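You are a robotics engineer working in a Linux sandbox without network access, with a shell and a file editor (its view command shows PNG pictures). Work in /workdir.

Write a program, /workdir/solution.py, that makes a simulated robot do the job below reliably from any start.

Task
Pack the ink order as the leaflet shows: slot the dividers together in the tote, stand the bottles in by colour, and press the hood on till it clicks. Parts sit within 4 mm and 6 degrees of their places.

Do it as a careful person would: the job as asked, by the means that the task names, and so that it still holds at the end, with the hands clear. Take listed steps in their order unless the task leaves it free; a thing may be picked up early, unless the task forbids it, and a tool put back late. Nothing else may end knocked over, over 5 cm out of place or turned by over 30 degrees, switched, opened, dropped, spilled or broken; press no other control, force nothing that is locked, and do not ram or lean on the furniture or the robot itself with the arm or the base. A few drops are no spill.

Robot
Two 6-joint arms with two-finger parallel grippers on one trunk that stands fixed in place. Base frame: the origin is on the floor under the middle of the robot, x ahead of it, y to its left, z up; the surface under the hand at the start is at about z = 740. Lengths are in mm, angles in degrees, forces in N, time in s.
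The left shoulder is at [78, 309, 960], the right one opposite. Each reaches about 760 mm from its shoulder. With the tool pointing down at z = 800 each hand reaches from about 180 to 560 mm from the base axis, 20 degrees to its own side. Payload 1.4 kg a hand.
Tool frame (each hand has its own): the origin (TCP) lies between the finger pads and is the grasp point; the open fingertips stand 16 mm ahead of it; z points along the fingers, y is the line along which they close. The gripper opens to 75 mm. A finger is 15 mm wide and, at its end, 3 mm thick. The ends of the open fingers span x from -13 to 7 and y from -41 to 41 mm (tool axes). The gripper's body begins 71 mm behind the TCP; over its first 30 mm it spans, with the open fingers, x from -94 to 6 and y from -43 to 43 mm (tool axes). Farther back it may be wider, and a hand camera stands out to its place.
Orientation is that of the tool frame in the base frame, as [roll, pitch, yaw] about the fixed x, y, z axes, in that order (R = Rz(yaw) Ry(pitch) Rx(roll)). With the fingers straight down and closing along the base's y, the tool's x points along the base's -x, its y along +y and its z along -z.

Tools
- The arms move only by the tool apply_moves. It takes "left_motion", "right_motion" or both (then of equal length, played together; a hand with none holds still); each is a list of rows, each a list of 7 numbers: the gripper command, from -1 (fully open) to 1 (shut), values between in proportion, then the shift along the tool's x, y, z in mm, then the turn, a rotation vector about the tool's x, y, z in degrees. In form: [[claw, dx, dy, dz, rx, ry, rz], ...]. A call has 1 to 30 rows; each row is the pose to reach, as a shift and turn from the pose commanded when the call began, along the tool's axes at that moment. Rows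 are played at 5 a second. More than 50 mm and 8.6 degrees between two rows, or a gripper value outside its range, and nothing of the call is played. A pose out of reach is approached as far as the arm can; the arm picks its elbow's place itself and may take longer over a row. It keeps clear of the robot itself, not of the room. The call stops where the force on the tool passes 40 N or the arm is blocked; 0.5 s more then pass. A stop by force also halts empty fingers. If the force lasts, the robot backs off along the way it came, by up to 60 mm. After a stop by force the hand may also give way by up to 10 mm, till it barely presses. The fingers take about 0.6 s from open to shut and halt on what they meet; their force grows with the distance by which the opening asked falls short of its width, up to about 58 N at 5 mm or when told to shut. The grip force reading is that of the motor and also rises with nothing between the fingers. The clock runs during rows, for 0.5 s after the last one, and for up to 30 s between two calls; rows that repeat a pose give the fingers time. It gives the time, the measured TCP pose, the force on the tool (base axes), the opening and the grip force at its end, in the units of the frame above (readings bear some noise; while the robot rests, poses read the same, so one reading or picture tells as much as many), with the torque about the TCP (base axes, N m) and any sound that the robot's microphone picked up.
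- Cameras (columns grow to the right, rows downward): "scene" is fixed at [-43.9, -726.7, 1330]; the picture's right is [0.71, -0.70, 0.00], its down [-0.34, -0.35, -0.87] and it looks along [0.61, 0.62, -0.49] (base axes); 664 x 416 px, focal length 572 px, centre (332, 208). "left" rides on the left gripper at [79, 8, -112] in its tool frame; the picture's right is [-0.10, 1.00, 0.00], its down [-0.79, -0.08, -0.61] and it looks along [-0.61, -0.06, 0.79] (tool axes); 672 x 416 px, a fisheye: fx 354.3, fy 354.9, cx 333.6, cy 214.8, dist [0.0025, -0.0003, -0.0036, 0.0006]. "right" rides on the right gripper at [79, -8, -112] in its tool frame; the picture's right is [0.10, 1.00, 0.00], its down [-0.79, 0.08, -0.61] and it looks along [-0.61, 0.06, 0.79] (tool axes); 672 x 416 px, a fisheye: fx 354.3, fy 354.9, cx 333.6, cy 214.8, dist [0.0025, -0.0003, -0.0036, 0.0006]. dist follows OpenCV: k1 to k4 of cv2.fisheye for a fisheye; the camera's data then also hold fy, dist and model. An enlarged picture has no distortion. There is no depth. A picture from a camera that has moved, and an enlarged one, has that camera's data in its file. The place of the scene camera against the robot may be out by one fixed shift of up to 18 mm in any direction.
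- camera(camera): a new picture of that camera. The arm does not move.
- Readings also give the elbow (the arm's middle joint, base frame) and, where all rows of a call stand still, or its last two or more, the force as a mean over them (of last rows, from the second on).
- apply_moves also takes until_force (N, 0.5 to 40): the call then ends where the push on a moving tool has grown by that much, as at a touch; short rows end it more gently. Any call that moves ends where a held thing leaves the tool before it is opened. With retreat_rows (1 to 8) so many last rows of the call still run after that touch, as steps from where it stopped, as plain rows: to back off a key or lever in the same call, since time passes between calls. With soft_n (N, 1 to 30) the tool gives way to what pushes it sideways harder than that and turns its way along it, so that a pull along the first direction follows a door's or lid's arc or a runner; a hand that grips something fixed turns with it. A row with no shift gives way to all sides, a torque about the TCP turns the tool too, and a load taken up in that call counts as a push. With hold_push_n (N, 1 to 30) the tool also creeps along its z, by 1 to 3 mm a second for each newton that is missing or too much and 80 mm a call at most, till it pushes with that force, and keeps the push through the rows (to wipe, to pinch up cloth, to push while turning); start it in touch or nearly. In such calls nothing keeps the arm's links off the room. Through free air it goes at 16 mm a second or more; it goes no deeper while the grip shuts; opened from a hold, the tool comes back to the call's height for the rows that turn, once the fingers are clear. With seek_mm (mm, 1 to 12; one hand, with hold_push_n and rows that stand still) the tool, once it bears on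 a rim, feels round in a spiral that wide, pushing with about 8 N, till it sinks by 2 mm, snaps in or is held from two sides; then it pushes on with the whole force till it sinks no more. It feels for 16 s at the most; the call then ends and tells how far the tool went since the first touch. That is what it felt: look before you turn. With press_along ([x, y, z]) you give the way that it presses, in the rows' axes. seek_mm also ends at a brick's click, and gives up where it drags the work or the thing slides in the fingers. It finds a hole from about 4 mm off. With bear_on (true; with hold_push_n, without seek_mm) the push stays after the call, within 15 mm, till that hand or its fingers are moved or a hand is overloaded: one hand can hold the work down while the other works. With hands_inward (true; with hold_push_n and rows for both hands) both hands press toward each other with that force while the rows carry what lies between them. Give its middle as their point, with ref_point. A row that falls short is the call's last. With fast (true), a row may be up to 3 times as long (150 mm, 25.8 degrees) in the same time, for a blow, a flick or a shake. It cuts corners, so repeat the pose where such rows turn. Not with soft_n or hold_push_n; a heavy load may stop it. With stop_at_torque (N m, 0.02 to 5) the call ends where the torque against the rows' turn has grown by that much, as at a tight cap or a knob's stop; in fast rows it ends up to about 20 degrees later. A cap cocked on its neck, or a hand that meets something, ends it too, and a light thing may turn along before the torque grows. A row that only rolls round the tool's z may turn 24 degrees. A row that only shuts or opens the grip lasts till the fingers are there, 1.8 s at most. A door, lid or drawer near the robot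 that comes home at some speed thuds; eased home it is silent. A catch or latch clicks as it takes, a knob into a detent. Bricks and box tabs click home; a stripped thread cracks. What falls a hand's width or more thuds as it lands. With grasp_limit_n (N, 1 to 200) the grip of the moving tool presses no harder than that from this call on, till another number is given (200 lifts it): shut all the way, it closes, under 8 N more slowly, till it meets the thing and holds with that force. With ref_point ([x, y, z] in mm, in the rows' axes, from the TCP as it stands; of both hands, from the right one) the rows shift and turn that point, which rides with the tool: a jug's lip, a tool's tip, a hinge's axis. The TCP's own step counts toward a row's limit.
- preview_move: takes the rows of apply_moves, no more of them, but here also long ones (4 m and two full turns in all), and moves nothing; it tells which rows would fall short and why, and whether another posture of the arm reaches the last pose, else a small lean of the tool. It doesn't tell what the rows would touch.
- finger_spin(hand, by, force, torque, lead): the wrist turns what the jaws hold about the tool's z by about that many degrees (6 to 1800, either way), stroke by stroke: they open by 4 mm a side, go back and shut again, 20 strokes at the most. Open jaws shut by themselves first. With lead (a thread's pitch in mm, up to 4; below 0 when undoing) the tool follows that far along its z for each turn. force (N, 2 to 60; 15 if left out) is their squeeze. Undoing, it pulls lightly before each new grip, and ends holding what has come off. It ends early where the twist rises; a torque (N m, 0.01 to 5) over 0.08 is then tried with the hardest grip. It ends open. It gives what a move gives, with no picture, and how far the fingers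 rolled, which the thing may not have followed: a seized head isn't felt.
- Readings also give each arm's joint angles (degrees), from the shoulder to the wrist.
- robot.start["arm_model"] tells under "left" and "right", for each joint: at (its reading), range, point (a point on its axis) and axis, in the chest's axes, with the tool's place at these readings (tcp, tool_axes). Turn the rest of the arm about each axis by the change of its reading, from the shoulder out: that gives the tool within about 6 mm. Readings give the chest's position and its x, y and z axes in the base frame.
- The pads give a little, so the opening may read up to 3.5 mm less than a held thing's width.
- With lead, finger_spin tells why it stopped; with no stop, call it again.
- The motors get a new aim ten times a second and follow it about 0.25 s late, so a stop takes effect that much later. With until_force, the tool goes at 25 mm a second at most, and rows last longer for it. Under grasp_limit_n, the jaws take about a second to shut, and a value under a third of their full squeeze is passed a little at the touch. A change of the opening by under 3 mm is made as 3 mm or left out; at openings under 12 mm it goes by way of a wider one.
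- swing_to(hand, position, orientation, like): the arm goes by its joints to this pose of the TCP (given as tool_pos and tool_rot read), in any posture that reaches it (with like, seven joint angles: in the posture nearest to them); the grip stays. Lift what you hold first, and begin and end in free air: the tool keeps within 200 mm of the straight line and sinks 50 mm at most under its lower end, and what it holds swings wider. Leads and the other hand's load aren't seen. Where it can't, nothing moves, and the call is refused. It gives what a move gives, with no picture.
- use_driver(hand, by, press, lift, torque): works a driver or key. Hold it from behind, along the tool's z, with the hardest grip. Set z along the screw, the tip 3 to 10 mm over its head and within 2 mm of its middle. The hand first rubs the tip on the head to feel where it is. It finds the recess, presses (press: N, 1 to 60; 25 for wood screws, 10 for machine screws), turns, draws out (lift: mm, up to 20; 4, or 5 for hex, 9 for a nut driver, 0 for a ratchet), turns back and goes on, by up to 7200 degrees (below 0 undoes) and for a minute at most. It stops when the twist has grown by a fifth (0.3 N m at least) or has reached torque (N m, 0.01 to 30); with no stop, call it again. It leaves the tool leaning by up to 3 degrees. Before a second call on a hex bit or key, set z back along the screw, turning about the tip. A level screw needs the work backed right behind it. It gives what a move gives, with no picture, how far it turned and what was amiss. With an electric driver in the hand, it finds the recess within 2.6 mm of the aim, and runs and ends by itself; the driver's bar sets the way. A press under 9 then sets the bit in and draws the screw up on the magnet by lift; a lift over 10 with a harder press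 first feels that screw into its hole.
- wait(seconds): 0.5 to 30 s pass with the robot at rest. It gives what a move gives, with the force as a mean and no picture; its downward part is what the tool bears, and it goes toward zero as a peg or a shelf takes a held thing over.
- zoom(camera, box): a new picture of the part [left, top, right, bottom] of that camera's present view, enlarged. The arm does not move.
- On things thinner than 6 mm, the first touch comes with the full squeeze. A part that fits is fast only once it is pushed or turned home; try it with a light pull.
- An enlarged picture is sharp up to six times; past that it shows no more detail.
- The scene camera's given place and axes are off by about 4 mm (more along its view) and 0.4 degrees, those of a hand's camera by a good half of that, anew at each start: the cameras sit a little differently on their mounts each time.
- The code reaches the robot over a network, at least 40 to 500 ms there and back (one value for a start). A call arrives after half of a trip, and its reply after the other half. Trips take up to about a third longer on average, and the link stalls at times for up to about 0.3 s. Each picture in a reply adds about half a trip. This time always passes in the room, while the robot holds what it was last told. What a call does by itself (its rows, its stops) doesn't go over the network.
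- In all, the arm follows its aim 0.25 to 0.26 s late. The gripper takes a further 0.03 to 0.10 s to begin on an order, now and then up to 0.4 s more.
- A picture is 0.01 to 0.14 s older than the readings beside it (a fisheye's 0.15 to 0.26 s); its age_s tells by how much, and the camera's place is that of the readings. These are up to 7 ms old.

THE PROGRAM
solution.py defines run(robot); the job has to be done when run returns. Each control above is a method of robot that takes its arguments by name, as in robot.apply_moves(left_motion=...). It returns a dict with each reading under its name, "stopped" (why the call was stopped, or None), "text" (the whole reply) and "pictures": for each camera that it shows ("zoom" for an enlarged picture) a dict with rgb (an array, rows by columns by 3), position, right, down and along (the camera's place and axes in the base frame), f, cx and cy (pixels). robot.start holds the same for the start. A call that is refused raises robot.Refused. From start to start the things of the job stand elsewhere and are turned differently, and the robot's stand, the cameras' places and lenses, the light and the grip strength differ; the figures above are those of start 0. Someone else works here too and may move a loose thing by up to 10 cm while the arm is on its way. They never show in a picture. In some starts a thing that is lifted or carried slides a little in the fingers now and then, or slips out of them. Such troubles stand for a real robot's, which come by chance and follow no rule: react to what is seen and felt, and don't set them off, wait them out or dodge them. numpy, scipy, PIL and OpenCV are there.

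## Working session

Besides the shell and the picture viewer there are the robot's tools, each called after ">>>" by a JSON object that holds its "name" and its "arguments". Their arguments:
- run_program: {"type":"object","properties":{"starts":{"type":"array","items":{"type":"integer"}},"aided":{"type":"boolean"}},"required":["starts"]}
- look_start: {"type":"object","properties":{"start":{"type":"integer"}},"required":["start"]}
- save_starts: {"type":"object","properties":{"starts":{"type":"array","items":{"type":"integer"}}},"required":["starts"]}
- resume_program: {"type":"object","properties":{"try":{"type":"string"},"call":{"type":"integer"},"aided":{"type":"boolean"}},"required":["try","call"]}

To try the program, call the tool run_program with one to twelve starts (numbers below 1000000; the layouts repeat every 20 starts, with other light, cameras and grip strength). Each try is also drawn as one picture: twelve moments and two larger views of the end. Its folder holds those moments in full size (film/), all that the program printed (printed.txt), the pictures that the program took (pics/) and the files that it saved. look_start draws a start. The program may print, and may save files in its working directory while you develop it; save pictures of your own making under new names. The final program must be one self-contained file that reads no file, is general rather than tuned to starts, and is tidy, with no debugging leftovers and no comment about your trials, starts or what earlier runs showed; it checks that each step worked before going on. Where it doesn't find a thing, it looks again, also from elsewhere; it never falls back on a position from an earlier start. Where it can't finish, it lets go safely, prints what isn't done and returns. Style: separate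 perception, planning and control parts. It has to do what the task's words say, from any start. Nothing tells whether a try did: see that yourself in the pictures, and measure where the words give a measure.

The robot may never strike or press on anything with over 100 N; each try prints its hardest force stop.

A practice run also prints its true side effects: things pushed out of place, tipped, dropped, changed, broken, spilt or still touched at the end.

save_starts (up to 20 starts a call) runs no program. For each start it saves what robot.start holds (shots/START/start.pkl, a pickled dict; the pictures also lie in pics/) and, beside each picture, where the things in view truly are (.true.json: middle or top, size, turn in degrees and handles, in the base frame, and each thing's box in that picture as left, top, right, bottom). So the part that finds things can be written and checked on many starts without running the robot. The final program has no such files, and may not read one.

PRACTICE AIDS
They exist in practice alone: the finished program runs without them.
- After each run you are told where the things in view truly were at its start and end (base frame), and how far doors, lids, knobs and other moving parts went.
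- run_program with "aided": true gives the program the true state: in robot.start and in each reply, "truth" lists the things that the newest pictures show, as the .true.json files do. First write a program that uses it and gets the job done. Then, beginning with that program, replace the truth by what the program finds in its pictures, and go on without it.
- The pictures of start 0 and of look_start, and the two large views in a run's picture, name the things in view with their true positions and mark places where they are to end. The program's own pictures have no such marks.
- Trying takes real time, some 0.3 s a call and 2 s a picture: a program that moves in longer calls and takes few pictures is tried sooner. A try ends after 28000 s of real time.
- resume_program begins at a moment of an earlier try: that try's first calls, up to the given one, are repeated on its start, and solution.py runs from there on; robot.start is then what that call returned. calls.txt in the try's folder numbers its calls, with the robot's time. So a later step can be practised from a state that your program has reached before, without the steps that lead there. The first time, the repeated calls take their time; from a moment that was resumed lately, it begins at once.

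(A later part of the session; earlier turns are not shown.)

>>> {"name": "run_program", "arguments": {"starts": [21,22,24,25,26,27,28,29,30,31,32,34]}}

```text
start 21: the program ran to its end; ended at 1285 s after 657 calls; force stops 0; side effects: none; picture: runs/024_start21/film.png
truly, at the start (base frame, mm): short divider middle [526.0, 156.0, 782.0], turned 7.0 degrees; short divider middle [522.0, 194.0, 782.0], turned 7.0 degrees; short divider middle [517.0, 232.0, 782.0], turned 7.0 degrees; long divider middle [512.0, 269.0, 782.0], turned 7.0 degrees; long divider middle [507.0, 307.0, 782.0], turned 7.0 degrees; red ink bottle middle [511.0, -264.0, 791.0], turned -87.0 degrees; blue ink bottle middle [328.0, -131.0, 791.0], turned -31.0 degrees; blue ink bottle middle [435.0, -421.0, 791.0], turned -42.0 degrees; red ink bottle middle [613.0, -183.0, 791.0], turned -4.0 degrees; black ink bottle middle [421.0, -195.0, 791.0], turned -31.0 degrees; black ink bottle middle [515.0, -343.0, 791.0], turned 25.0 degrees; black ink bottle middle [380.0, -303.0, 791.0], turned 77.0 degrees; black ink bottle middle [594.0, -266.0, 791.0], turned 82.0 degrees; red ink bottle middle [512.0, -438.0, 791.0], turned 112.0 degrees; blue ink bottle middle [666.0, -398.0, 791.0], turned 96.0 degrees; blue ink bottle middle [521.0, -197.0, 791.0], turned 145.0 degrees
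truly, at the end (base frame, mm): short divider middle [534.0, 41.0, 784.0], turned 1.0 degrees; short divider middle [534.0, -9.0, 784.0], turned -1.0 degrees; short divider middle [534.0, -59.0, 784.0], turned -1.0 degrees; long divider middle [509.0, -9.0, 784.0], turned -90.0 degrees; long divider middle [559.0, -9.0, 784.0], turned -90.0 degrees; red ink bottle middle [485.0, 63.0, 799.0], turned -38.0 degrees; blue ink bottle middle [586.0, -33.0, 799.0], turned -19.0 degrees; blue ink bottle middle [484.0, 16.0, 799.0], turned 8.0 degrees; red ink bottle middle [585.0, 66.0, 799.0], turned -6.0 degrees; black ink bottle middle [535.0, -35.0, 799.0], turned -5.0 degrees; black ink bottle middle [533.0, -84.0, 799.0], turned 53.0 degrees; black ink bottle middle [534.0, 66.0, 799.0], turned 117.0 degrees; black ink bottle middle [534.0, 15.0, 799.0], turned 121.0 degrees; red ink bottle middle [584.0, -84.0, 799.0], turned 165.0 degrees; blue ink bottle middle [583.0, 13.0, 799.0], turned 137.0 degrees; blue ink bottle middle [484.0, -33.0, 799.0], turned 165.0 degrees
Setback with the black bottles: the black bottle slipped out of the fingers.
Setback with the blue bottles: the blue bottle slipped out of the fingers.
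Setback with the red bottles: the red bottle slipped out of the fingers.
Setback with the hood: the left hand has no free way.
The order is packed.
calls 658 t 1285.0 cpu 175

start 22: the program ran to its end; ended at 1017 s after 574 calls; force stops 0; side effects: none; picture: runs/024_start22/film.png
truly, at the start (base frame, mm): short divider middle [525.0, 161.0, 782.0], turned -2.0 degrees; short divider middle [526.0, 199.0, 782.0], turned -2.0 degrees; short divider middle [527.0, 237.0, 782.0], turned -2.0 degrees; long divider middle [528.0, 275.0, 782.0], turned -2.0 degrees; long divider middle [529.0, 313.0, 782.0], turned -2.0 degrees; red ink bottle middle [515.0, -264.0, 791.0], turned -90.0 degrees; blue ink bottle middle [335.0, -121.0, 791.0], turned -94.0 degrees; blue ink bottle middle [341.0, -345.0, 791.0], turned -48.0 degrees; red ink bottle middle [594.0, -191.0, 791.0], turned -17.0 degrees; black ink bottle middle [344.0, -187.0, 791.0], turned -13.0 degrees; black ink bottle middle [385.0, -263.0, 791.0], turned 24.0 degrees; black ink bottle middle [420.0, -379.0, 791.0], turned 40.0 degrees; black ink bottle middle [598.0, -260.0, 791.0], turned 83.0 degrees; red ink bottle middle [495.0, -414.0, 791.0], turned 110.0 degrees; blue ink bottle middle [691.0, -286.0, 791.0], turned 92.0 degrees; blue ink bottle middle [508.0, -200.0, 791.0], turned 111.0 degrees
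truly, at the end (base frame, mm): short divider middle [534.0, 40.0, 784.0], turned 1.0 degrees; short divider middle [534.0, -10.0, 784.0], turned -1.0 degrees; short divider middle [534.0, -60.0, 784.0], turned 1.0 degrees; long divider middle [559.0, -10.0, 784.0], turned -90.0 degrees; long divider middle [509.0, -10.0, 784.0], turned -90.0 degrees; red ink bottle middle [485.0, -84.0, 799.0], turned -131.0 degrees; blue ink bottle middle [582.0, -36.0, 799.0], turned -83.0 degrees; blue ink bottle middle [583.0, 15.0, 799.0], turned -8.0 degrees; red ink bottle middle [582.0, 65.0, 799.0], turned -29.0 degrees; black ink bottle middle [533.0, 14.0, 799.0], turned 11.0 degrees; black ink bottle middle [533.0, -35.0, 799.0], turned 54.0 degrees; black ink bottle middle [533.0, 65.0, 799.0], turned 90.0 degrees; black ink bottle middle [533.0, -83.0, 799.0], turned 111.0 degrees; red ink bottle middle [482.0, 64.0, 799.0], turned 170.0 degrees; blue ink bottle middle [482.0, -36.0, 799.0], turned 112.0 degrees; blue ink bottle middle [483.0, 16.0, 799.0], turned 139.0 degrees
Setback with the black bottles: a black bottle was not found.
The order is packed.
calls 575 t 1016.9 cpu 122

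start 24: the program ran to its end; ended at 842 s after 444 calls; force stops 0; side effects: none; picture: runs/024_start24/film.png
truly, at the start (base frame, mm): short divider middle [524.0, 104.0, 782.0], turned -2.0 degrees; short divider middle [525.0, 142.0, 782.0], turned -2.0 degrees; short divider middle [527.0, 180.0, 782.0], turned -2.0 degrees; long divider middle [528.0, 218.0, 782.0], turned -2.0 degrees; long divider middle [530.0, 256.0, 782.0], turned -2.0 degrees; red ink bottle middle [526.0, -315.0, 791.0], turned -89.0 degrees; blue ink bottle middle [352.0, -162.0, 791.0], turned -89.0 degrees; blue ink bottle middle [387.0, -488.0, 791.0], turned -44.0 degrees; red ink bottle middle [594.0, -235.0, 791.0], turned -21.0 degrees; black ink bottle middle [404.0, -278.0, 791.0], turned -5.0 degrees; black ink bottle middle [519.0, -389.0, 791.0], turned 23.0 degrees; black ink bottle middle [358.0, -362.0, 791.0], turned 37.0 degrees; black ink bottle middle [594.0, -310.0, 791.0], turned 74.0 degrees; red ink bottle middle [476.0, -472.0, 791.0], turned 111.0 degrees; blue ink bottle middle [715.0, -448.0, 791.0], turned 151.0 degrees; blue ink bottle middle [501.0, -232.0, 791.0], turned 138.0 degrees
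truly, at the end (base frame, mm): short divider middle [534.0, -10.0, 784.0], turned 0.0 degrees; short divider middle [534.0, -60.0, 784.0], turned 0.0 degrees; short divider middle [534.0, -110.0, 784.0], turned 1.0 degrees; long divider middle [508.0, -60.0, 784.0], turned -90.0 degrees; long divider middle [558.0, -60.0, 784.0], turned -90.0 degrees; red ink bottle middle [526.0, -315.0, 791.0], turned -89.0 degrees; blue ink bottle middle [481.0, -37.0, 799.0], turned -90.0 degrees; blue ink bottle middle [581.0, -86.0, 799.0], turned 26.0 degrees; red ink bottle middle [594.0, -235.0, 791.0], turned -21.0 degrees; black ink bottle middle [531.0, -88.0, 799.0], turned 14.0 degrees; black ink bottle middle [532.0, -36.0, 799.0], turned 72.0 degrees; black ink bottle middle [531.0, -137.0, 799.0], turned 85.0 degrees; black ink bottle middle [532.0, 13.0, 799.0], turned 104.0 degrees; red ink bottle middle [476.0, -472.0, 791.0], turned 111.0 degrees; blue ink bottle middle [483.0, -88.0, 799.0], turned -149.0 degrees; blue ink bottle middle [582.0, -38.0, 799.0], turned 158.0 degrees
Setback with the black bottles: the black bottle slipped out of the fingers.
Setback with the black bottles: the black bottle slipped out of the fingers.
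Setback with the blue bottles: a blue bottle was not found.
Setback with the blue bottles: the blue bottle is not where it was.
Setback with the blue bottles: the blue bottle is not where it was.
Setback with the blue bottles: the blue bottle is not where it was.
Setback with the blue bottles: the blue bottle is not where it was.
Setback with the blue bottles: the blue bottle is not where it was.
Not done: the blue bottles, the red bottles, the hood.
calls 445 t 841.9 cpu 110

start 25: the program ran to its end; ended at 884 s after 556 calls; force stops 0; side effects: none; picture: runs/024_start25/film.png
truly, at the start (base frame, mm): short divider middle [538.0, 155.0, 782.0], turned -7.0 degrees; short divider middle [543.0, 193.0, 782.0], turned -7.0 degrees; short divider middle [548.0, 231.0, 782.0], turned -7.0 degrees; long divider middle [552.0, 269.0, 782.0], turned -7.0 degrees; long divider middle [557.0, 306.0, 782.0], turned -7.0 degrees; red ink bottle middle [508.0, -263.0, 791.0], turned -95.0 degrees; blue ink bottle middle [378.0, -137.0, 791.0], turned -62.0 degrees; blue ink bottle middle [356.0, -277.0, 791.0], turned -55.0 degrees; red ink bottle middle [607.0, -180.0, 791.0], turned -1.0 degrees; black ink bottle middle [439.0, -248.0, 791.0], turned -13.0 degrees; black ink bottle middle [515.0, -338.0, 791.0], turned 25.0 degrees; black ink bottle middle [435.0, -328.0, 791.0], turned 45.0 degrees; black ink bottle middle [579.0, -262.0, 791.0], turned 78.0 degrees; red ink bottle middle [466.0, -416.0, 791.0], turned 92.0 degrees; blue ink bottle middle [559.0, -452.0, 791.0], turned 129.0 degrees; blue ink bottle middle [536.0, -191.0, 791.0], turned 145.0 degrees
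truly, at the end (base frame, mm): short divider middle [534.0, 40.0, 784.0], turned -1.0 degrees; short divider middle [534.0, -10.0, 784.0], turned -1.0 degrees; short divider middle [535.0, -60.0, 784.0], turned 1.0 degrees; long divider middle [559.0, -10.0, 784.0], turned -90.0 degrees; long divider middle [509.0, -10.0, 784.0], turned -90.0 degrees; red ink bottle middle [508.0, -263.0, 791.0], turned -95.0 degrees; blue ink bottle middle [582.0, -36.0, 799.0], turned -53.0 degrees; blue ink bottle middle [482.0, -38.0, 799.0], turned -34.0 degrees; red ink bottle middle [607.0, -180.0, 791.0], turned -1.0 degrees; black ink bottle middle [534.0, 64.0, 799.0], turned 16.0 degrees; black ink bottle middle [534.0, -35.0, 799.0], turned 63.0 degrees; black ink bottle middle [534.0, 14.0, 799.0], turned 84.0 degrees; black ink bottle middle [534.0, -86.0, 799.0], turned 107.0 degrees; red ink bottle middle [466.0, -416.0, 791.0], turned 92.0 degrees; blue ink bottle middle [482.0, 15.0, 799.0], turned -172.0 degrees; blue ink bottle middle [582.0, 14.0, 799.0], turned 165.0 degrees
Setback with the blue bottles: the blue bottle is not where it was.
Setback with the blue bottles: the blue bottle is not where it was.
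Setback with the blue bottles: the blue bottle is not where it was.
^^^^^^^^^^^^^^^^^^^^^^^^^^^^^
  File "solution.py", line 724, in find_body
    start = search_body(view, marker, expected, spread, others, min(9, marker.radius / 10), seed)
  File "solution.py", line 700, in search_body
    points, materials, weights = colour_probes(view, body, frame, others, step)
                                 ~~~~~~~~~~~~~^^^^^^^^^^^^^^^^^^^^^^^^^^^^^^^^^
  File "solution.py", line 685, in colour_probes
    nearest = np.ravel_multi_index(nearest, inside.shape).ravel()
              ~~~~~~~~~~~~~~~~~~~~^^^^^^^^^^^^^^^^^^^^^^^
ValueError: invalid entry in coordinates array

calls 557 t 884.0 cpu 142

start 26: the program ran to its end; ended at 817 s after 365 calls; force stops 1, the hardest at 40 N; side effects: none; picture: runs/024_start26/film.png
truly, at the start (base frame, mm): short divider middle [539.0, 118.0, 782.0], turned 2.0 degrees; short divider middle [538.0, 156.0, 782.0], turned 2.0 degrees; short divider middle [537.0, 194.0, 782.0], turned 2.0 degrees; long divider middle [536.0, 232.0, 782.0], turned 2.0 degrees; long divider middle [535.0, 270.0, 782.0], turned 2.0 degrees; red ink bottle middle [513.0, -312.0, 791.0], turned -93.0 degrees; blue ink bottle middle [328.0, -159.0, 791.0], turned -45.0 degrees; blue ink bottle middle [323.0, -370.0, 791.0], turned -25.0 degrees; red ink bottle middle [590.0, -240.0, 791.0], turned -21.0 degrees; black ink bottle middle [328.0, -270.0, 791.0], turned -18.0 degrees; black ink bottle middle [515.0, -389.0, 791.0], turned 25.0 degrees; black ink bottle middle [420.0, -401.0, 791.0], turned 73.0 degrees; black ink bottle middle [590.0, -314.0, 791.0], turned 71.0 degrees; red ink bottle middle [464.0, -499.0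, 791.0], turned 97.0 degrees; blue ink bottle middle [559.0, -501.0, 791.0], turned 113.0 degrees; blue ink bottle middle [414.0, -235.0, 791.0], turned 174.0 degrees
truly, at the end (base frame, mm): short divider middle [534.0, -10.0, 784.0], turned -1.0 degrees; short divider middle [534.0, -59.0, 784.0], turned -1.0 degrees; short divider middle [534.0, -109.0, 784.0], turned 0.0 degrees; long divider middle [509.0, -59.0, 784.0], turned -90.0 degrees; long divider middle [559.0, -60.0, 784.0], turned -90.0 degrees; red ink bottle middle [360.0, -470.0, 791.0], turned -124.0 degrees; blue ink bottle middle [328.0, -159.0, 791.0], turned -45.0 degrees; blue ink bottle middle [323.0, -370.0, 791.0], turned -25.0 degrees; red ink bottle middle [356.0, -88.0, 791.0], turned 12.0 degrees; black ink bottle middle [531.0, -35.0, 799.0], turned 4.0 degrees; black ink bottle middle [585.0, -314.0, 762.0], turned 37.0 degrees; black ink bottle middle [532.0, 16.0, 799.0], turned 123.0 degrees; black ink bottle middle [531.0, -85.0, 799.0], turned 100.0 degrees; red ink bottle middle [464.0, -499.0, 791.0], turned 97.0 degrees; blue ink bottle middle [559.0, -501.0, 791.0], turned 113.0 degrees; blue ink bottle middle [353.0, -312.0, 791.0], turned 165.0 degrees
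Setback with the black bottles: the black bottle slipped out of the fingers.
Setback with the black bottles: the black bottle is not where it was.
Setback with the black bottles: the black bottle is not where it was.
Setback with the black bottles: the black bottle is not where it was.
Setback with the black bottles: the black bottle is not where it was.
Setback with the black bottles: no way was found to put a black bottle in.
Not done: the black bottles, the blue bottles, the red bottles, the hood.
calls 366 t 817.3 cpu 155

start 27: the program ran to its end; ended at 1188 s after 558 calls; force stops 0; side effects: none; picture: runs/024_start27/film.png
truly, at the start (base frame, mm): short divider middle [521.0, 166.0, 782.0], turned -11.0 degrees; short divider middle [528.0, 203.0, 782.0], turned -11.0 degrees; short divider middle [535.0, 240.0, 782.0], turned -11.0 degrees; long divider middle [543.0, 278.0, 782.0], turned -11.0 degrees; long divider middle [550.0, 315.0, 782.0], turned -11.0 degrees; red ink bottle middle [503.0, -264.0, 791.0], turned -96.0 degrees; blue ink bottle middle [394.0, -119.0, 791.0], turned -68.0 degrees; blue ink bottle middle [413.0, -426.0, 791.0], turned -66.0 degrees; red ink bottle middle [673.0, -186.0, 791.0], turned -20.0 degrees; black ink bottle middle [360.0, -194.0, 791.0], turned 18.0 degrees; black ink bottle middle [518.0, -337.0, 791.0], turned 19.0 degrees; black ink bottle middle [328.0, -321.0, 791.0], turned 43.0 degrees; black ink bottle middle [671.0, -275.0, 791.0], turned 60.0 degrees; red ink bottle middle [405.0, -326.0, 791.0], turned 115.0 degrees; blue ink bottle middle [625.0, -456.0, 791.0], turned 83.0 degrees; blue ink bottle middle [506.0, -181.0, 791.0], turned 142.0 degrees
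truly, at the end (base frame, mm): short divider middle [534.0, -10.0, 784.0], turned -1.0 degrees; short divider middle [534.0, -60.0, 784.0], turned 0.0 degrees; short divider middle [534.0, 40.0, 784.0], turned 1.0 degrees; long divider middle [558.0, -10.0, 784.0], turned -90.0 degrees; long divider middle [509.0, -10.0, 784.0], turned -90.0 degrees; red ink bottle middle [581.0, -87.0, 799.0], turned -74.0 degrees; blue ink bottle middle [582.0, -36.0, 799.0], turned -58.0 degrees; blue ink bottle middle [582.0, 12.0, 799.0], turned -16.0 degrees; red ink bottle middle [673.0, -186.0, 791.0], turned -20.0 degrees; black ink bottle middle [533.0, 65.0, 799.0], turned 37.0 degrees; black ink bottle middle [535.0, 15.0, 799.0], turned 59.0 degrees; black ink bottle middle [533.0, -85.0, 799.0], turned 73.0 degrees; black ink bottle middle [532.0, -35.0, 799.0], turned 11.0 degrees; red ink bottle middle [486.0, 66.0, 799.0], turned 164.0 degrees; blue ink bottle middle [484.0, -34.0, 799.0], turned 143.0 degrees; blue ink bottle middle [483.0, 14.0, 799.0], turned 169.0 degrees
Setback with the black bottles: a black bottle was not found.
Setback with the black bottles: no way was found to put a black bottle in.
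Setback with the black bottles: things have moved round the black bottle.
Setback with the red bottles: a red bottle was not found.
Setback with the red bottles: no way was found to put a red bottle in.
Setback with the red bottles: no way was found to put a red bottle in.
Setback with the red bottles: no way was found to put a red bottle in.
Setback with the red bottles: no way was found to put a red bottle in.
Setback with the red bottles: no way was found to put a red bottle in.
Not done: the red bottles, the hood.
calls 559 t 1188.2 cpu 211

start 28: the program ran to its end; ended at 881 s after 478 calls; force stops 0; side effects: ink hood is still touched; picture: runs/024_start28/film.png
truly, at the start (base frame, mm): short divider middle [510.0, 169.0, 782.0], turned -5.0 degrees; short divider middle [514.0, 207.0, 782.0], turned -5.0 degrees; short divider middle [517.0, 245.0, 782.0], turned -5.0 degrees; long divider middle [520.0, 283.0, 782.0], turned -5.0 degrees; long divider middle [524.0, 321.0, 782.0], turned -5.0 degrees; red ink bottle middle [509.0, -262.0, 791.0], turned -94.0 degrees; blue ink bottle middle [362.0, -120.0, 791.0], turned -93.0 degrees; blue ink bottle middle [351.0, -355.0, 791.0], turned -71.0 degrees; red ink bottle middle [634.0, -176.0, 791.0], turned -24.0 degrees; black ink bottle middle [392.0, -230.0, 791.0], turned 2.0 degrees; black ink bottle middle [515.0, -338.0, 791.0], turned 25.0 degrees; black ink bottle middle [430.0, -361.0, 791.0], turned 46.0 degrees; black ink bottle middle [635.0, -265.0, 791.0], turned 85.0 degrees; red ink bottle middle [514.0, -436.0, 791.0], turned 88.0 degrees; blue ink bottle middle [598.0, -450.0, 791.0], turned 119.0 degrees; blue ink bottle middle [516.0, -190.0, 791.0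], turned 135.0 degrees
truly, at the end (base frame, mm): short divider middle [534.0, 39.0, 784.0], turned 1.0 degrees; short divider middle [533.0, -11.0, 784.0], turned 1.0 degrees; short divider middle [534.0, -61.0, 784.0], turned -1.0 degrees; long divider middle [559.0, -11.0, 784.0], turned -90.0 degrees; long divider middle [509.0, -11.0, 784.0], turned -90.0 degrees; red ink bottle middle [485.0, -86.0, 799.0], turned -143.0 degrees; blue ink bottle middle [583.0, 12.0, 799.0], turned -94.0 degrees; blue ink bottle middle [582.0, -38.0, 799.0], turned -22.0 degrees; red ink bottle middle [582.0, -87.0, 799.0], turned -14.0 degrees; black ink bottle middle [533.0, 15.0, 799.0], turned 23.0 degrees; black ink bottle middle [533.0, -86.0, 799.0], turned 46.0 degrees; black ink bottle middle [533.0, 64.0, 799.0], turned 96.0 degrees; black ink bottle middle [534.0, -37.0, 799.0], turned 135.0 degrees; red ink bottle middle [481.0, 61.0, 799.0], turned 148.0 degrees; blue ink bottle middle [482.0, 11.0, 799.0], turned -179.0 degrees; blue ink bottle middle [483.0, -37.0, 799.0], turned 176.0 degrees
Setback with the blue bottles: a blue bottle was not found.
Setback with the hood: the left hand has no free way.
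Setback with the hood: the left hand has no free way.
Setback with the hood: the left hand has no free way.
Setback with the hood: the left hand has no free way.
Setback with the hood: the left hand has no free way.
Setback with the hood: the left hand has no free way.
Setback with withdrawing: the left hand has no free way.
Setback with withdrawing: the left hand has no free way.
Setback with withdrawing: the left hand has no free way.
Setback with withdrawing: the left hand has no free way.
Setback with withdrawing: the left hand has no free way.
Setback with withdrawing: the left hand has no free way.
Not done: the hood.
calls 479 t 881.2 cpu 86

start 29: the program ran to its end; ended at 956 s after 558 calls; force stops 0; side effects: ink hood is still touched; picture: runs/024_start29/film.png
truly, at the start (base frame, mm): short divider middle [529.0, 154.0, 782.0], turned 1.0 degrees; short divider middle [528.0, 192.0, 782.0], turned 1.0 degrees; short divider middle [528.0, 230.0, 782.0], turned 1.0 degrees; long divider middle [528.0, 268.0, 782.0], turned 1.0 degrees; long divider middle [527.0, 306.0, 782.0], turned 1.0 degrees; red ink bottle middle [504.0, -264.0, 791.0], turned -88.0 degrees; blue ink bottle middle [352.0, -117.0, 791.0], turned -68.0 degrees; blue ink bottle middle [384.0, -433.0, 791.0], turned -39.0 degrees; red ink bottle middle [596.0, -185.0, 791.0], turned -18.0 degrees; black ink bottle middle [366.0, -276.0, 791.0], turned 12.0 degrees; black ink bottle middle [514.0, -342.0, 791.0], turned 24.0 degrees; black ink bottle middle [420.0, -349.0, 791.0], turned 42.0 degrees; black ink bottle middle [646.0, -262.0, 791.0], turned 91.0 degrees; red ink bottle middle [467.0, -457.0, 791.0], turned 75.0 degrees; blue ink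 bottle middle [581.0, -434.0, 791.0], turned 103.0 degrees; blue ink bottle middle [519.0, -178.0, 791.0], turned 137.0 degrees
truly, at the end (base frame, mm): short divider middle [535.0, 39.0, 784.0], turned 2.0 degrees; short divider middle [535.0, -11.0, 784.0], turned 1.0 degrees; short divider middle [536.0, -61.0, 784.0], turned 0.0 degrees; long divider middle [510.0, -11.0, 784.0], turned -90.0 degrees; long divider middle [560.0, -11.0, 784.0], turned -90.0 degrees; red ink bottle middle [583.0, 63.0, 799.0], turned -88.0 degrees; blue ink bottle middle [586.0, 12.0, 799.0], turned -67.0 degrees; blue ink bottle middle [486.0, 13.0, 799.0], turned 20.0 degrees; red ink bottle middle [486.0, 66.0, 799.0], turned 12.0 degrees; black ink bottle middle [535.0, 15.0, 799.0], turned 42.0 degrees; black ink bottle middle [536.0, -38.0, 799.0], turned 65.0 degrees; black ink bottle middle [536.0, 64.0, 799.0], turned 85.0 degrees; black ink bottle middle [535.0, -87.0, 799.0], turned 144.0 degrees; red ink bottle middle [484.0, -87.0, 799.0], turned 63.0 degrees; blue ink bottle middle [485.0, -36.0, 799.0], turned 152.0 degrees; blue ink bottle middle [585.0, -35.0, 799.0], turned 166.0 degrees
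Setback with the black bottles: a black bottle was not found.
^^^^^^^^^^^^^^^^^^^^^^^^^^^^^
  File "solution.py", line 724, in find_body
    start = search_body(view, marker, expected, spread, others, min(9, marker.radius / 10), seed)
  File "solution.py", line 700, in search_body
    points, materials, weights = colour_probes(view, body, frame, others, step)
                                 ~~~~~~~~~~~~~^^^^^^^^^^^^^^^^^^^^^^^^^^^^^^^^^
  File "solution.py", line 685, in colour_probes
    nearest = np.ravel_multi_index(nearest, inside.shape).ravel()
              ~~~~~~~~~~~~~~~~~~~~^^^^^^^^^^^^^^^^^^^^^^^
ValueError: invalid entry in coordinates array

calls 559 t 956.0 cpu 129

start 30: the program ran to its end; ended at 1124 s after 588 calls; force stops 0; side effects: none; picture: runs/024_start30/film.png
truly, at the start (base frame, mm): short divider middle [520.0, 162.0, 782.0], turned 9.0 degrees; short divider middle [514.0, 200.0, 782.0], turned 9.0 degrees; short divider middle [509.0, 237.0, 782.0], turned 9.0 degrees; long divider middle [503.0, 275.0, 782.0], turned 9.0 degrees; long divider middle [497.0, 312.0, 782.0], turned 9.0 degrees; red ink bottle middle [521.0, -267.0, 791.0], turned -89.0 degrees; blue ink bottle middle [370.0, -162.0, 791.0], turned -79.0 degrees; blue ink bottle middle [363.0, -354.0, 791.0], turned -28.0 degrees; red ink bottle middle [642.0, -196.0, 791.0], turned -13.0 degrees; black ink bottle middle [344.0, -240.0, 791.0], turned -33.0 degrees; black ink bottle middle [518.0, -333.0, 791.0], turned 11.0 degrees; black ink bottle middle [439.0, -325.0, 791.0], turned 73.0 degrees; black ink bottle middle [681.0, -283.0, 791.0], turned 72.0 degrees; red ink bottle middle [493.0, -454.0, 791.0], turned 108.0 degrees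; blue ink bottle middle [646.0, -435.0, 791.0], turned 138.0 degrees; blue ink bottle middle [546.0, -182.0, 791.0], turned 139.0 degrees
truly, at the end (base frame, mm): short divider middle [534.0, 39.0, 784.0], turned 1.0 degrees; short divider middle [534.0, -11.0, 784.0], turned -1.0 degrees; short divider middle [534.0, -61.0, 784.0], turned 0.0 degrees; long divider middle [509.0, -11.0, 784.0], turned -90.0 degrees; long divider middle [558.0, -11.0, 784.0], turned -90.0 degrees; red ink bottle middle [481.0, 61.0, 799.0], turned -49.0 degrees; blue ink bottle middle [483.0, 15.0, 799.0], turned -61.0 degrees; blue ink bottle middle [582.0, 15.0, 799.0], turned 13.0 degrees; red ink bottle middle [483.0, -85.0, 799.0], turned 6.0 degrees; black ink bottle middle [532.0, 62.0, 799.0], turned -2.0 degrees; black ink bottle middle [534.0, -87.0, 799.0], turned 32.0 degrees; black ink bottle middle [532.0, 14.0, 799.0], turned 113.0 degrees; black ink bottle middle [532.0, -35.0, 799.0], turned 83.0 degrees; red ink bottle middle [582.0, 64.0, 799.0], turned 127.0 degrees; blue ink bottle middle [484.0, -34.0, 799.0], turned -163.0 degrees; blue ink bottle middle [582.0, -37.0, 799.0], turned 169.0 degrees
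Setback with the hood: the left hand has no free way.
Setback with the hood: the hood is not where it was.
Setback with the hood: the hood is not where it was.
Setback with the hood: the hood is not where it was.
Setback with the hood: the hood is not where it was.
Setback with the hood: the hood is not where it was.
Not done: the hood.
calls 589 t 1124.1 cpu 221

start 31: the program ran to its end; ended at 1016 s after 592 calls; force stops 0; side effects: none; picture: runs/024_start31/film.png
truly, at the start (base frame, mm): short divider middle [544.0, 114.0, 782.0], turned 4.0 degrees; short divider middle [542.0, 152.0, 782.0], turned 4.0 degrees; short divider middle [539.0, 190.0, 782.0], turned 4.0 degrees; long divider middle [537.0, 228.0, 782.0], turned 4.0 degrees; long divider middle [534.0, 266.0, 782.0], turned 4.0 degrees; red ink bottle middle [515.0, -314.0, 791.0], turned -90.0 degrees; blue ink bottle middle [359.0, -119.0, 791.0], turned -95.0 degrees; blue ink bottle middle [325.0, -336.0, 791.0], turned -73.0 degrees; red ink bottle middle [599.0, -237.0, 791.0], turned -31.0 degrees; black ink bottle middle [332.0, -221.0, 791.0], turned -15.0 degrees; black ink bottle middle [516.0, -380.0, 791.0], turned 28.0 degrees; black ink bottle middle [429.0, -351.0, 791.0], turned 35.0 degrees; black ink bottle middle [607.0, -306.0, 791.0], turned 83.0 degrees; red ink bottle middle [500.0, -504.0, 791.0], turned 104.0 degrees; blue ink bottle middle [625.0, -500.0, 791.0], turned 130.0 degrees; blue ink bottle middle [504.0, -243.0, 791.0], turned 165.0 degrees
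truly, at the end (base frame, mm): short divider middle [535.0, -111.0, 784.0], turned 0.0 degrees; short divider middle [535.0, -11.0, 784.0], turned 2.0 degrees; short divider middle [535.0, -61.0, 784.0], turned 1.0 degrees; long divider middle [509.0, -61.0, 784.0], turned -90.0 degrees; long divider middle [559.0, -60.0, 784.0], turned -90.0 degrees; red ink bottle middle [482.0, -134.0, 799.0], turned -132.0 degrees; blue ink bottle middle [484.0, -36.0, 799.0], turned -84.0 degrees; blue ink bottle middle [485.0, -87.0, 799.0], turned -31.0 degrees; red ink bottle middle [583.0, -136.0, 799.0], turned 4.0 degrees; black ink bottle middle [534.0, 15.0, 799.0], turned 6.0 degrees; black ink bottle middle [535.0, -138.0, 799.0], turned 69.0 degrees; black ink bottle middle [535.0, -38.0, 799.0], turned 75.0 degrees; black ink bottle middle [535.0, -88.0, 799.0], turned 113.0 degrees; red ink bottle middle [584.0, 17.0, 799.0], turned 124.0 degrees; blue ink bottle middle [585.0, -87.0, 799.0], turned -170.0 degrees; blue ink bottle middle [585.0, -37.0, 799.0], turned -175.0 degrees
Setback with the hood: the hood does not sit on the tote.
The order is packed.
calls 593 t 1015.6 cpu 107

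start 32: the program ran to its end; ended at 941 s after 460 calls; force stops 0; side effects: none; picture: runs/024_start32/film.png
truly, at the start (base frame, mm): short divider middle [535.0, 112.0, 782.0], turned 6.0 degrees; short divider middle [531.0, 150.0, 782.0], turned 6.0 degrees; short divider middle [528.0, 188.0, 782.0], turned 6.0 degrees; long divider middle [524.0, 225.0, 782.0], turned 6.0 degrees; long divider middle [520.0, 263.0, 782.0], turned 6.0 degrees; red ink bottle middle [518.0, -310.0, 791.0], turned -80.0 degrees; blue ink bottle middle [378.0, -132.0, 791.0], turned -69.0 degrees; blue ink bottle middle [318.0, -396.0, 791.0], turned -72.0 degrees; red ink bottle middle [646.0, -223.0, 791.0], turned -4.0 degrees; black ink bottle middle [389.0, -280.0, 791.0], turned 4.0 degrees; black ink bottle middle [515.0, -388.0, 791.0], turned 25.0 degrees; black ink bottle middle [433.0, -400.0, 791.0], turned 44.0 degrees; black ink bottle middle [605.0, -313.0, 791.0], turned 55.0 degrees; red ink bottle middle [468.0, -494.0, 791.0], turned 101.0 degrees; blue ink bottle middle [673.0, -386.0, 791.0], turned 79.0 degrees; blue ink bottle middle [574.0, -237.0, 791.0], turned 131.0 degrees
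truly, at the end (base frame, mm): short divider middle [534.0, -11.0, 784.0], turned -1.0 degrees; short divider middle [534.0, -61.0, 784.0], turned -1.0 degrees; short divider middle [534.0, -111.0, 784.0], turned 0.0 degrees; long divider middle [509.0, -60.0, 784.0], turned -90.0 degrees; long divider middle [559.0, -61.0, 784.0], turned -90.0 degrees; red ink bottle middle [518.0, -310.0, 791.0], turned -80.0 degrees; blue ink bottle middle [291.0, -7.0, 762.0], turned -28.0 degrees; blue ink bottle middle [582.0, -37.0, 799.0], turned -22.0 degrees; red ink bottle middle [646.0, -223.0, 791.0], turned -4.0 degrees; black ink bottle middle [532.0, 13.0, 799.0], turned 35.0 degrees; black ink bottle middle [532.0, -38.0, 799.0], turned 63.0 degrees; black ink bottle middle [533.0, -137.0, 799.0], turned 83.0 degrees; black ink bottle middle [531.0, -86.0, 799.0], turned 84.0 degrees; red ink bottle middle [468.0, -494.0, 791.0], turned 101.0 degrees; blue ink bottle middle [482.0, -85.0, 799.0], turned 109.0 degrees; blue ink bottle middle [581.0, -89.0, 799.0], turned 169.0 degrees
Setback with the blue bottles: the blue bottle slipped out of the fingers.
Setback with the blue bottles: things have moved round the blue bottle.
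Setback with the blue bottles: things have moved round the blue bottle.
Setback with the blue bottles: things have moved round the blue bottle.
Setback with the blue bottles: things have moved round the blue bottle.
Setback with the blue bottles: things have moved round the blue bottle.
Not done: the blue bottles, the red bottles, the hood.
calls 461 t 941.1 cpu 132

start 34: the program ran to its end; ended at 253 s after 155 calls; force stops 0; side effects: none; picture: runs/024_start34/film.png
truly, at the start (base frame, mm): short divider middle [469.0, 214.0, 782.0], turned 4.0 degrees; short divider middle [466.0, 252.0, 782.0], turned 4.0 degrees; short divider middle [463.0, 290.0, 782.0], turned 4.0 degrees; long divider middle [461.0, 328.0, 782.0], turned 4.0 degrees; long divider middle [458.0, 366.0, 782.0], turned 4.0 degrees; red ink bottle middle [500.0, -212.0, 791.0], turned -92.0 degrees; blue ink bottle middle [382.0, -143.0, 791.0], turned -44.0 degrees; blue ink bottle middle [346.0, -314.0, 791.0], turned -11.0 degrees; red ink bottle middle [589.0, -140.0, 791.0], turned -24.0 degrees; black ink bottle middle [370.0, -219.0, 791.0], turned 7.0 degrees; black ink bottle middle [519.0, -282.0, 791.0], turned 23.0 degrees; black ink bottle middle [424.0, -305.0, 791.0], turned 45.0 degrees; black ink bottle middle [590.0, -214.0, 791.0], turned 71.0 degrees; red ink bottle middle [522.0, -381.0, 791.0], turned 95.0 degrees; blue ink bottle middle [706.0, -340.0, 791.0], turned 130.0 degrees; blue ink bottle middle [477.0, -136.0, 791.0], turned 148.0 degrees
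truly, at the end (base frame, mm): short divider middle [535.0, 90.0, 784.0], turned 0.0 degrees; short divider middle [534.0, 41.0, 784.0], turned 0.0 degrees; short divider middle [535.0, -9.0, 784.0], turned 0.0 degrees; long divider middle [560.0, 41.0, 784.0], turned -90.0 degrees; long divider middle [510.0, 41.0, 784.0], turned -90.0 degrees; red ink bottle middle [500.0, -212.0, 791.0], turned -92.0 degrees; blue ink bottle middle [382.0, -143.0, 791.0], turned -44.0 degrees; blue ink bottle middle [346.0, -314.0, 791.0], turned -11.0 degrees; red ink bottle middle [589.0, -140.0, 791.0], turned -24.0 degrees; black ink bottle middle [370.0, -219.0, 791.0], turned 7.0 degrees; black ink bottle middle [519.0, -282.0, 791.0], turned 23.0 degrees; black ink bottle middle [424.0, -305.0, 791.0], turned 45.0 degrees; black ink bottle middle [590.0, -214.0, 791.0], turned 71.0 degrees; red ink bottle middle [522.0, -381.0, 791.0], turned 95.0 degrees; blue ink bottle middle [706.0, -340.0, 791.0], turned 130.0 degrees; blue ink bottle middle [477.0, -136.0, 791.0], turned 148.0 degrees
^^^^^^^^^^^^^^^^^^^^^^^^^^^^^
  File "solution.py", line 724, in find_body
    start = search_body(view, marker, expected, spread, others, min(9, marker.radius / 10), seed)
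  File "solution.py", line 700, in search_body
    points, materials, weights = colour_probes(view, body, frame, others, step)
                                 ~~~~~~~~~~~~~^^^^^^^^^^^^^^^^^^^^^^^^^^^^^^^^^
  File "solution.py", line 685, in colour_probes
    nearest = np.ravel_multi_index(nearest, inside.shape).ravel()
              ~~~~~~~~~~~~~~~~~~~~^^^^^^^^^^^^^^^^^^^^^^^
ValueError: invalid entry in coordinates array

calls 156 t 252.6 cpu 29
```

```bash
cd /workdir; for s in 21 24 26 32; do echo "--- $s"; grep -n -B7 "^!!.*slipped" runs/024_start$s/log.txt | grep -v "fit \|look " | sed 's/lag\[[^]]*\]//' | cut -c1-200; done; grep -c . runs/024_start21/calls.txt; grep -n "left the tool" runs/024_start2[146]/calls.txt | cut -c1-300
```

```text
--- 21
601-  steer True left[2.2 0.6 -0.7 -0.2 -0.5 -0.0]
602-    play right c198 t355 n6 dq[-0.14 5.31 5.09 -10.97 -0.23 0.02]  b118 z89.6 F[1 0 1] w43.8 
605-  steer True left[1.1 0.9 -0.6 -0.0 0.0 -0.1]
606-    play right c200 t357 n2 dq[-0.07 -0.16 0.22 -0.33 0.06 0.08]  b118 z89.8 F[0 -0 1] w24.8 
607:!! Setback with the black bottles: the black bottle slipped out of the fingers. call 201 t 359
--
1430-    play right c402 t738 n2 dq[0.05 0.06 0.30 0.28 -0.09 0.05]  b77 z91.5 F[-1 -1 1] w44.1 
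1431-   step want[-0.00 0.45 -0.00 0.55 -0.28 -0.00] got[0.05 0.06 0.30 0.28 -0.09 0.05]
1434-  steer True left[1.7 0.5 0.9 0.1 0.0 0.0]
1435-    play right c404 t739 n2 dq[0.03 -0.05 0.12 0.17 0.00 0.03]  b77 z90.8 F[-2 0 0] w25.2 
1436:!! Setback with the blue bottles: the blue bottle slipped out of the fingers. call 405 t 742
--
1921-    play right c523 t973 n2 dq[-0.01 0.27 0.15 1.25 -0.09 0.58]  b62 z90.4 F[-0 0 0] w44.1 
1922-   step want[-0.00 0.39 -0.00 0.72 -0.27 0.28] got[-0.01 0.27 0.15 1.25 -0.09 0.58]
1925-  steer True left[-1.7 0.5 -0.8 0.1 -1.0 -0.4]
1926-    play right c525 t975 n2 dq[-0.03 -0.36 -0.00 -0.41 -0.09 0.10]  b62 z94.3 F[-1 0 1] w24.8 
1927:!! Setback with the red bottles: the red bottle slipped out of the fingers. call 526 t 977
--- 24
606-  steer True left[6.8 -2.8 11.0 0.1 0.7 0.2]
607-    play right c187 t332 n7 dq[-0.44 8.60 6.10 -14.07 -0.10 -0.10]  b129 z86.1 F[-1 -1 1] w43.7 
610-  steer True left[0.3 0.2 -0.7 0.0 0.1 -0.0]
611-    play right c189 t334 n2 dq[-0.01 0.12 -0.04 -0.73 0.00 -0.17]  b129 z87.2 F[-1 -0 2] w25.0 
612:!! Setback with the black bottles: the black bottle slipped out of the fingers. call 190 t 336
--
687-  steer True left[1.7 1.2 5.3 -0.4 0.1 -0.2]
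688-    play right c200 t359 n6 dq[0.22 7.58 5.16 -12.34 -0.29 -0.13]  b132 z94.3 F[0 0 2] w44.5 
691-  steer True left[0.6 1.0 0.8 0.1 -0.3 0.1]
692-    play right c202 t361 n2 dq[-0.08 0.11 0.28 -0.90 -0.03 -0.17]  b132 z94.2 F[-0 1 3] w24.8 
693:!! Setback with the black bottles: the black bottle slipped out of the fingers. call 203 t 364
--- 26
701-  steer True left[1.5 0.7 1.9 0.2 -0.3 -0.3]
702-    play right c245 t441 n2 dq[0.01 0.02 -0.18 -0.26 -0.03 0.34]  b80 z93.7 F[0 -0 1] w24.6 
703-    play right c246 t444 n13 dq[0.03 -5.81 -17.34 24.15 0.01 0.02]  b63 z205.3 F[0 0 -2] w24.6 
704-== take_bottle done: black bottle in tote frame [-24.2 -333.8 108.8 0.1 1.0 -11.0] base [521.2 -387.0 848.8]
705-== set_bottle black bottle call 246 t 444
706:!! Setback with the black bottles: the black bottle slipped out of the fingers. call 247 t 447
--- 32
961-  steer True left[2.0 -1.5 -1.0 0.1 -2.0 -0.3]
962-    play right c327 t564 n6 dq[-0.23 3.08 7.05 -12.14 -0.15 -0.58]  b112 z86.4 F[1 0 1] w43.9 
965-  steer True left[1.7 -1.1 0.5 0.0 -0.0 0.0]
966-    play right c329 t566 n2 dq[-0.14 0.08 -0.05 -0.69 -0.08 -0.14]  b112 z87.7 F[-0 0 2] w24.7 
967:!! Setback with the blue bottles: the blue bottle slipped out of the fingers. call 330 t 569
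657
```

```bash
cd /workdir; sed -n '198,203p' runs/024_start21/calls.txt | cut -c1-400; sed -n '245,248p' runs/024_start26/calls.txt | cut -c1-400; ls runs/024_start26 | head -20; grep -n "stopped\|left the" runs/024_start26/log.txt | cut -c1-220; sed -n '706,900p' runs/024_start26/log.txt | grep -v "fit \|step \|look" | sed 's/lag\[[^]]*\]//' | cut -c1-260 | head -70
```

```text
198 355.5 s zoom
199 357.4 s apply_moves
200 359.4 s apply_moves
201 360.4 s swing_to
202 365.0 s apply_moves
203 365.2 s zoom
245 444.4 s apply_moves
246 447.4 s apply_moves
247 448.4 s swing_to
248 451.0 s apply_moves
calls.txt
ev.pkl
film
film.png
log.txt
o001.jpg
o002.jpg
o003.jpg
o004.jpg
o005.jpg
o006.jpg
o007.jpg
o008.jpg
o009.jpg
o010.jpg
o011.jpg
o012.jpg
o013.jpg
o014.jpg
o015.jpg
1445:    play right c358 t792 n2 dq[-0.05 -0.28 -0.44 -0.08 0.08 0.01] lag[-0.31 0.90 0.98 -0.49 -0.34 -0.35] b101 z91.3 F[-1 0 -1] w24.3 stopped in row 1 (right hand): the force on the tool passed its limit at 40 N (the
!! Setback with the black bottles: the black bottle slipped out of the fingers. call 247 t 447
== let_go call 247 t 447
== inspect_cells call 247 t 447
    play right c249 t451 n9 dq[8.12 -7.17 7.82 8.68 2.96 3.95]  b58 z241.7 F[1 1 -0] w0.0 
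  packed bla[-1.2 0.8 -0.3] bla[-1.8 -0.0 -0.4] bla[-2.1 -0.5 -0.3]
== survey_bottles call 250 t 451
    play right c251 t456 n14 dq[-23.35 -12.61 11.30 8.24 0.10 -3.50]  b69 z263.4 F[1 0 -0] w0.0 
  bottles blu[422 -231] red[523 -307] blu[334 -156] blu[574 -497] red[478 -497] red[604 -232] red[602 -409] bla~[620 -333] blu[333 -369] 12
 plan plan_raising black bottle right g6 lean65 cost131 from[671 -339] to[410 -420 740] tilt0
== take_bottle black bottle call 252 t 456
    play right c253 t466 n17 dq[2.83 34.16 -8.15 -37.02 3.45 9.67]  b61 z78.5 F[-1 0 1] w38.1 
  bottles blu[422 -231] blu[334 -156] blu[574 -497] red[478 -497] bla~[620 -333] blu[333 -369] red[600 -410] red[601 -233] red[522 -309] 12
!! Setback with the black bottles: the black bottle is not where it was. call 255 t 466
== let_go call 255 t 466
    play right c256 t471 n9 dq[-0.03 -3.78 -9.99 13.84 0.10 0.07]  b51 z150.5 F[-2 0 -1] w38.1 
== inspect_cells call 256 t 471
    play right c257 t474 n15 dq[20.53 -16.81 5.41 17.03 -2.39 -6.15]  b56 z240.7 F[2 0 0] w38.1 
  packed bla[-1.0 0.6 -0.5] bla[-1.8 -0.0 -0.5] bla[-2.5 -0.4 -0.4]
== survey_bottles call 258 t 474
    play right c259 t479 n13 dq[-23.73 -13.21 12.73 5.81 -1.01 -3.91]  b69 z261.4 F[3 0 1] w38.1 
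  bottles red[601 -233] red[476 -496] blu[334 -156] blu[422 -231] red[522 -307] bla~[610 -303] blu[573 -497] red[598 -408] blu[332 -369] 12
 plan plan_raising black bottle right g-7 lean110 cost207 from[599 -254] to[324 -512 762] tilt90
== take_bottle black bottle call 260 t 479
    play right c261 t491 n27 dq[0.59 31.31 1.98 -47.69 12.59 79.37]  b71 z70.5 F[-2 0 1] w38.1 
  bottles red[601 -233] red[476 -496] blu[334 -156] blu[422 -231] bla~[610 -303] blu[573 -497] red[598 -408] blu[332 -369] red[518 -317] 12
!! Setback with the black bottles: the black bottle is not where it was. call 263 t 491
== let_go call 263 t 491
    play right c264 t496 n10 dq[-0.02 -6.47 -9.67 16.43 -0.05 0.15]  b61 z158.0 F[0 -1 -1] w38.1 
== inspect_cells call 264 t 496
    play right c266 t504 n32 dq[23.27 -11.63 -5.13 25.48 -11.66 -75.07]  b56 z241.3 F[2 -0 -1] w38.1 
  packed bla[-0.8 0.7 -0.6] bla[-1.6 0.1 -0.6] bla[-2.1 -0.5 -0.4]
== survey_bottles call 267 t 504
    play right c268 t508 n14 dq[-23.93 -12.81 12.67 5.84 -1.14 -4.42]  b69 z261.1 F[2 -0 1] w38.1 
  bottles red[601 -233] bla~[610 -303] red[522 -308] blu[421 -231] red[598 -408] blu[333 -156] blu[573 -498] red[476 -497] blu[331 -369] bla~[605 -336] 13
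    play right c270 t514 n10 dq[1.01 18.58 -22.35 -4.11 -0.19 1.47]  b46 z247.3 F[-1 0 0] w38.1 
  bottles bla~[610 -303] blu[333 -156] blu[331 -369] bla~[605 -336] red[521 -307] red[475 -496] red[600 -232] blu[571 -496] red[599 -408] blu[421 -230] 13
    play right c272 t520 n14 dq[-17.87 -8.68 9.21 6.99 -11.90 -41.50]  b55 z260.7 F[1 -0 1] w38.1 
  bottles blu[333 -156] bla~[611 -303] blu[421 -230] blu[570 -496] red[474 -495] blu[331 -367] red[598 -407] red[521 -306] red[598 -233] 12
 plan plan_raising black bottle right g6 lean65 cost200 from[606 -252] to[410 -420 740] tilt0
```

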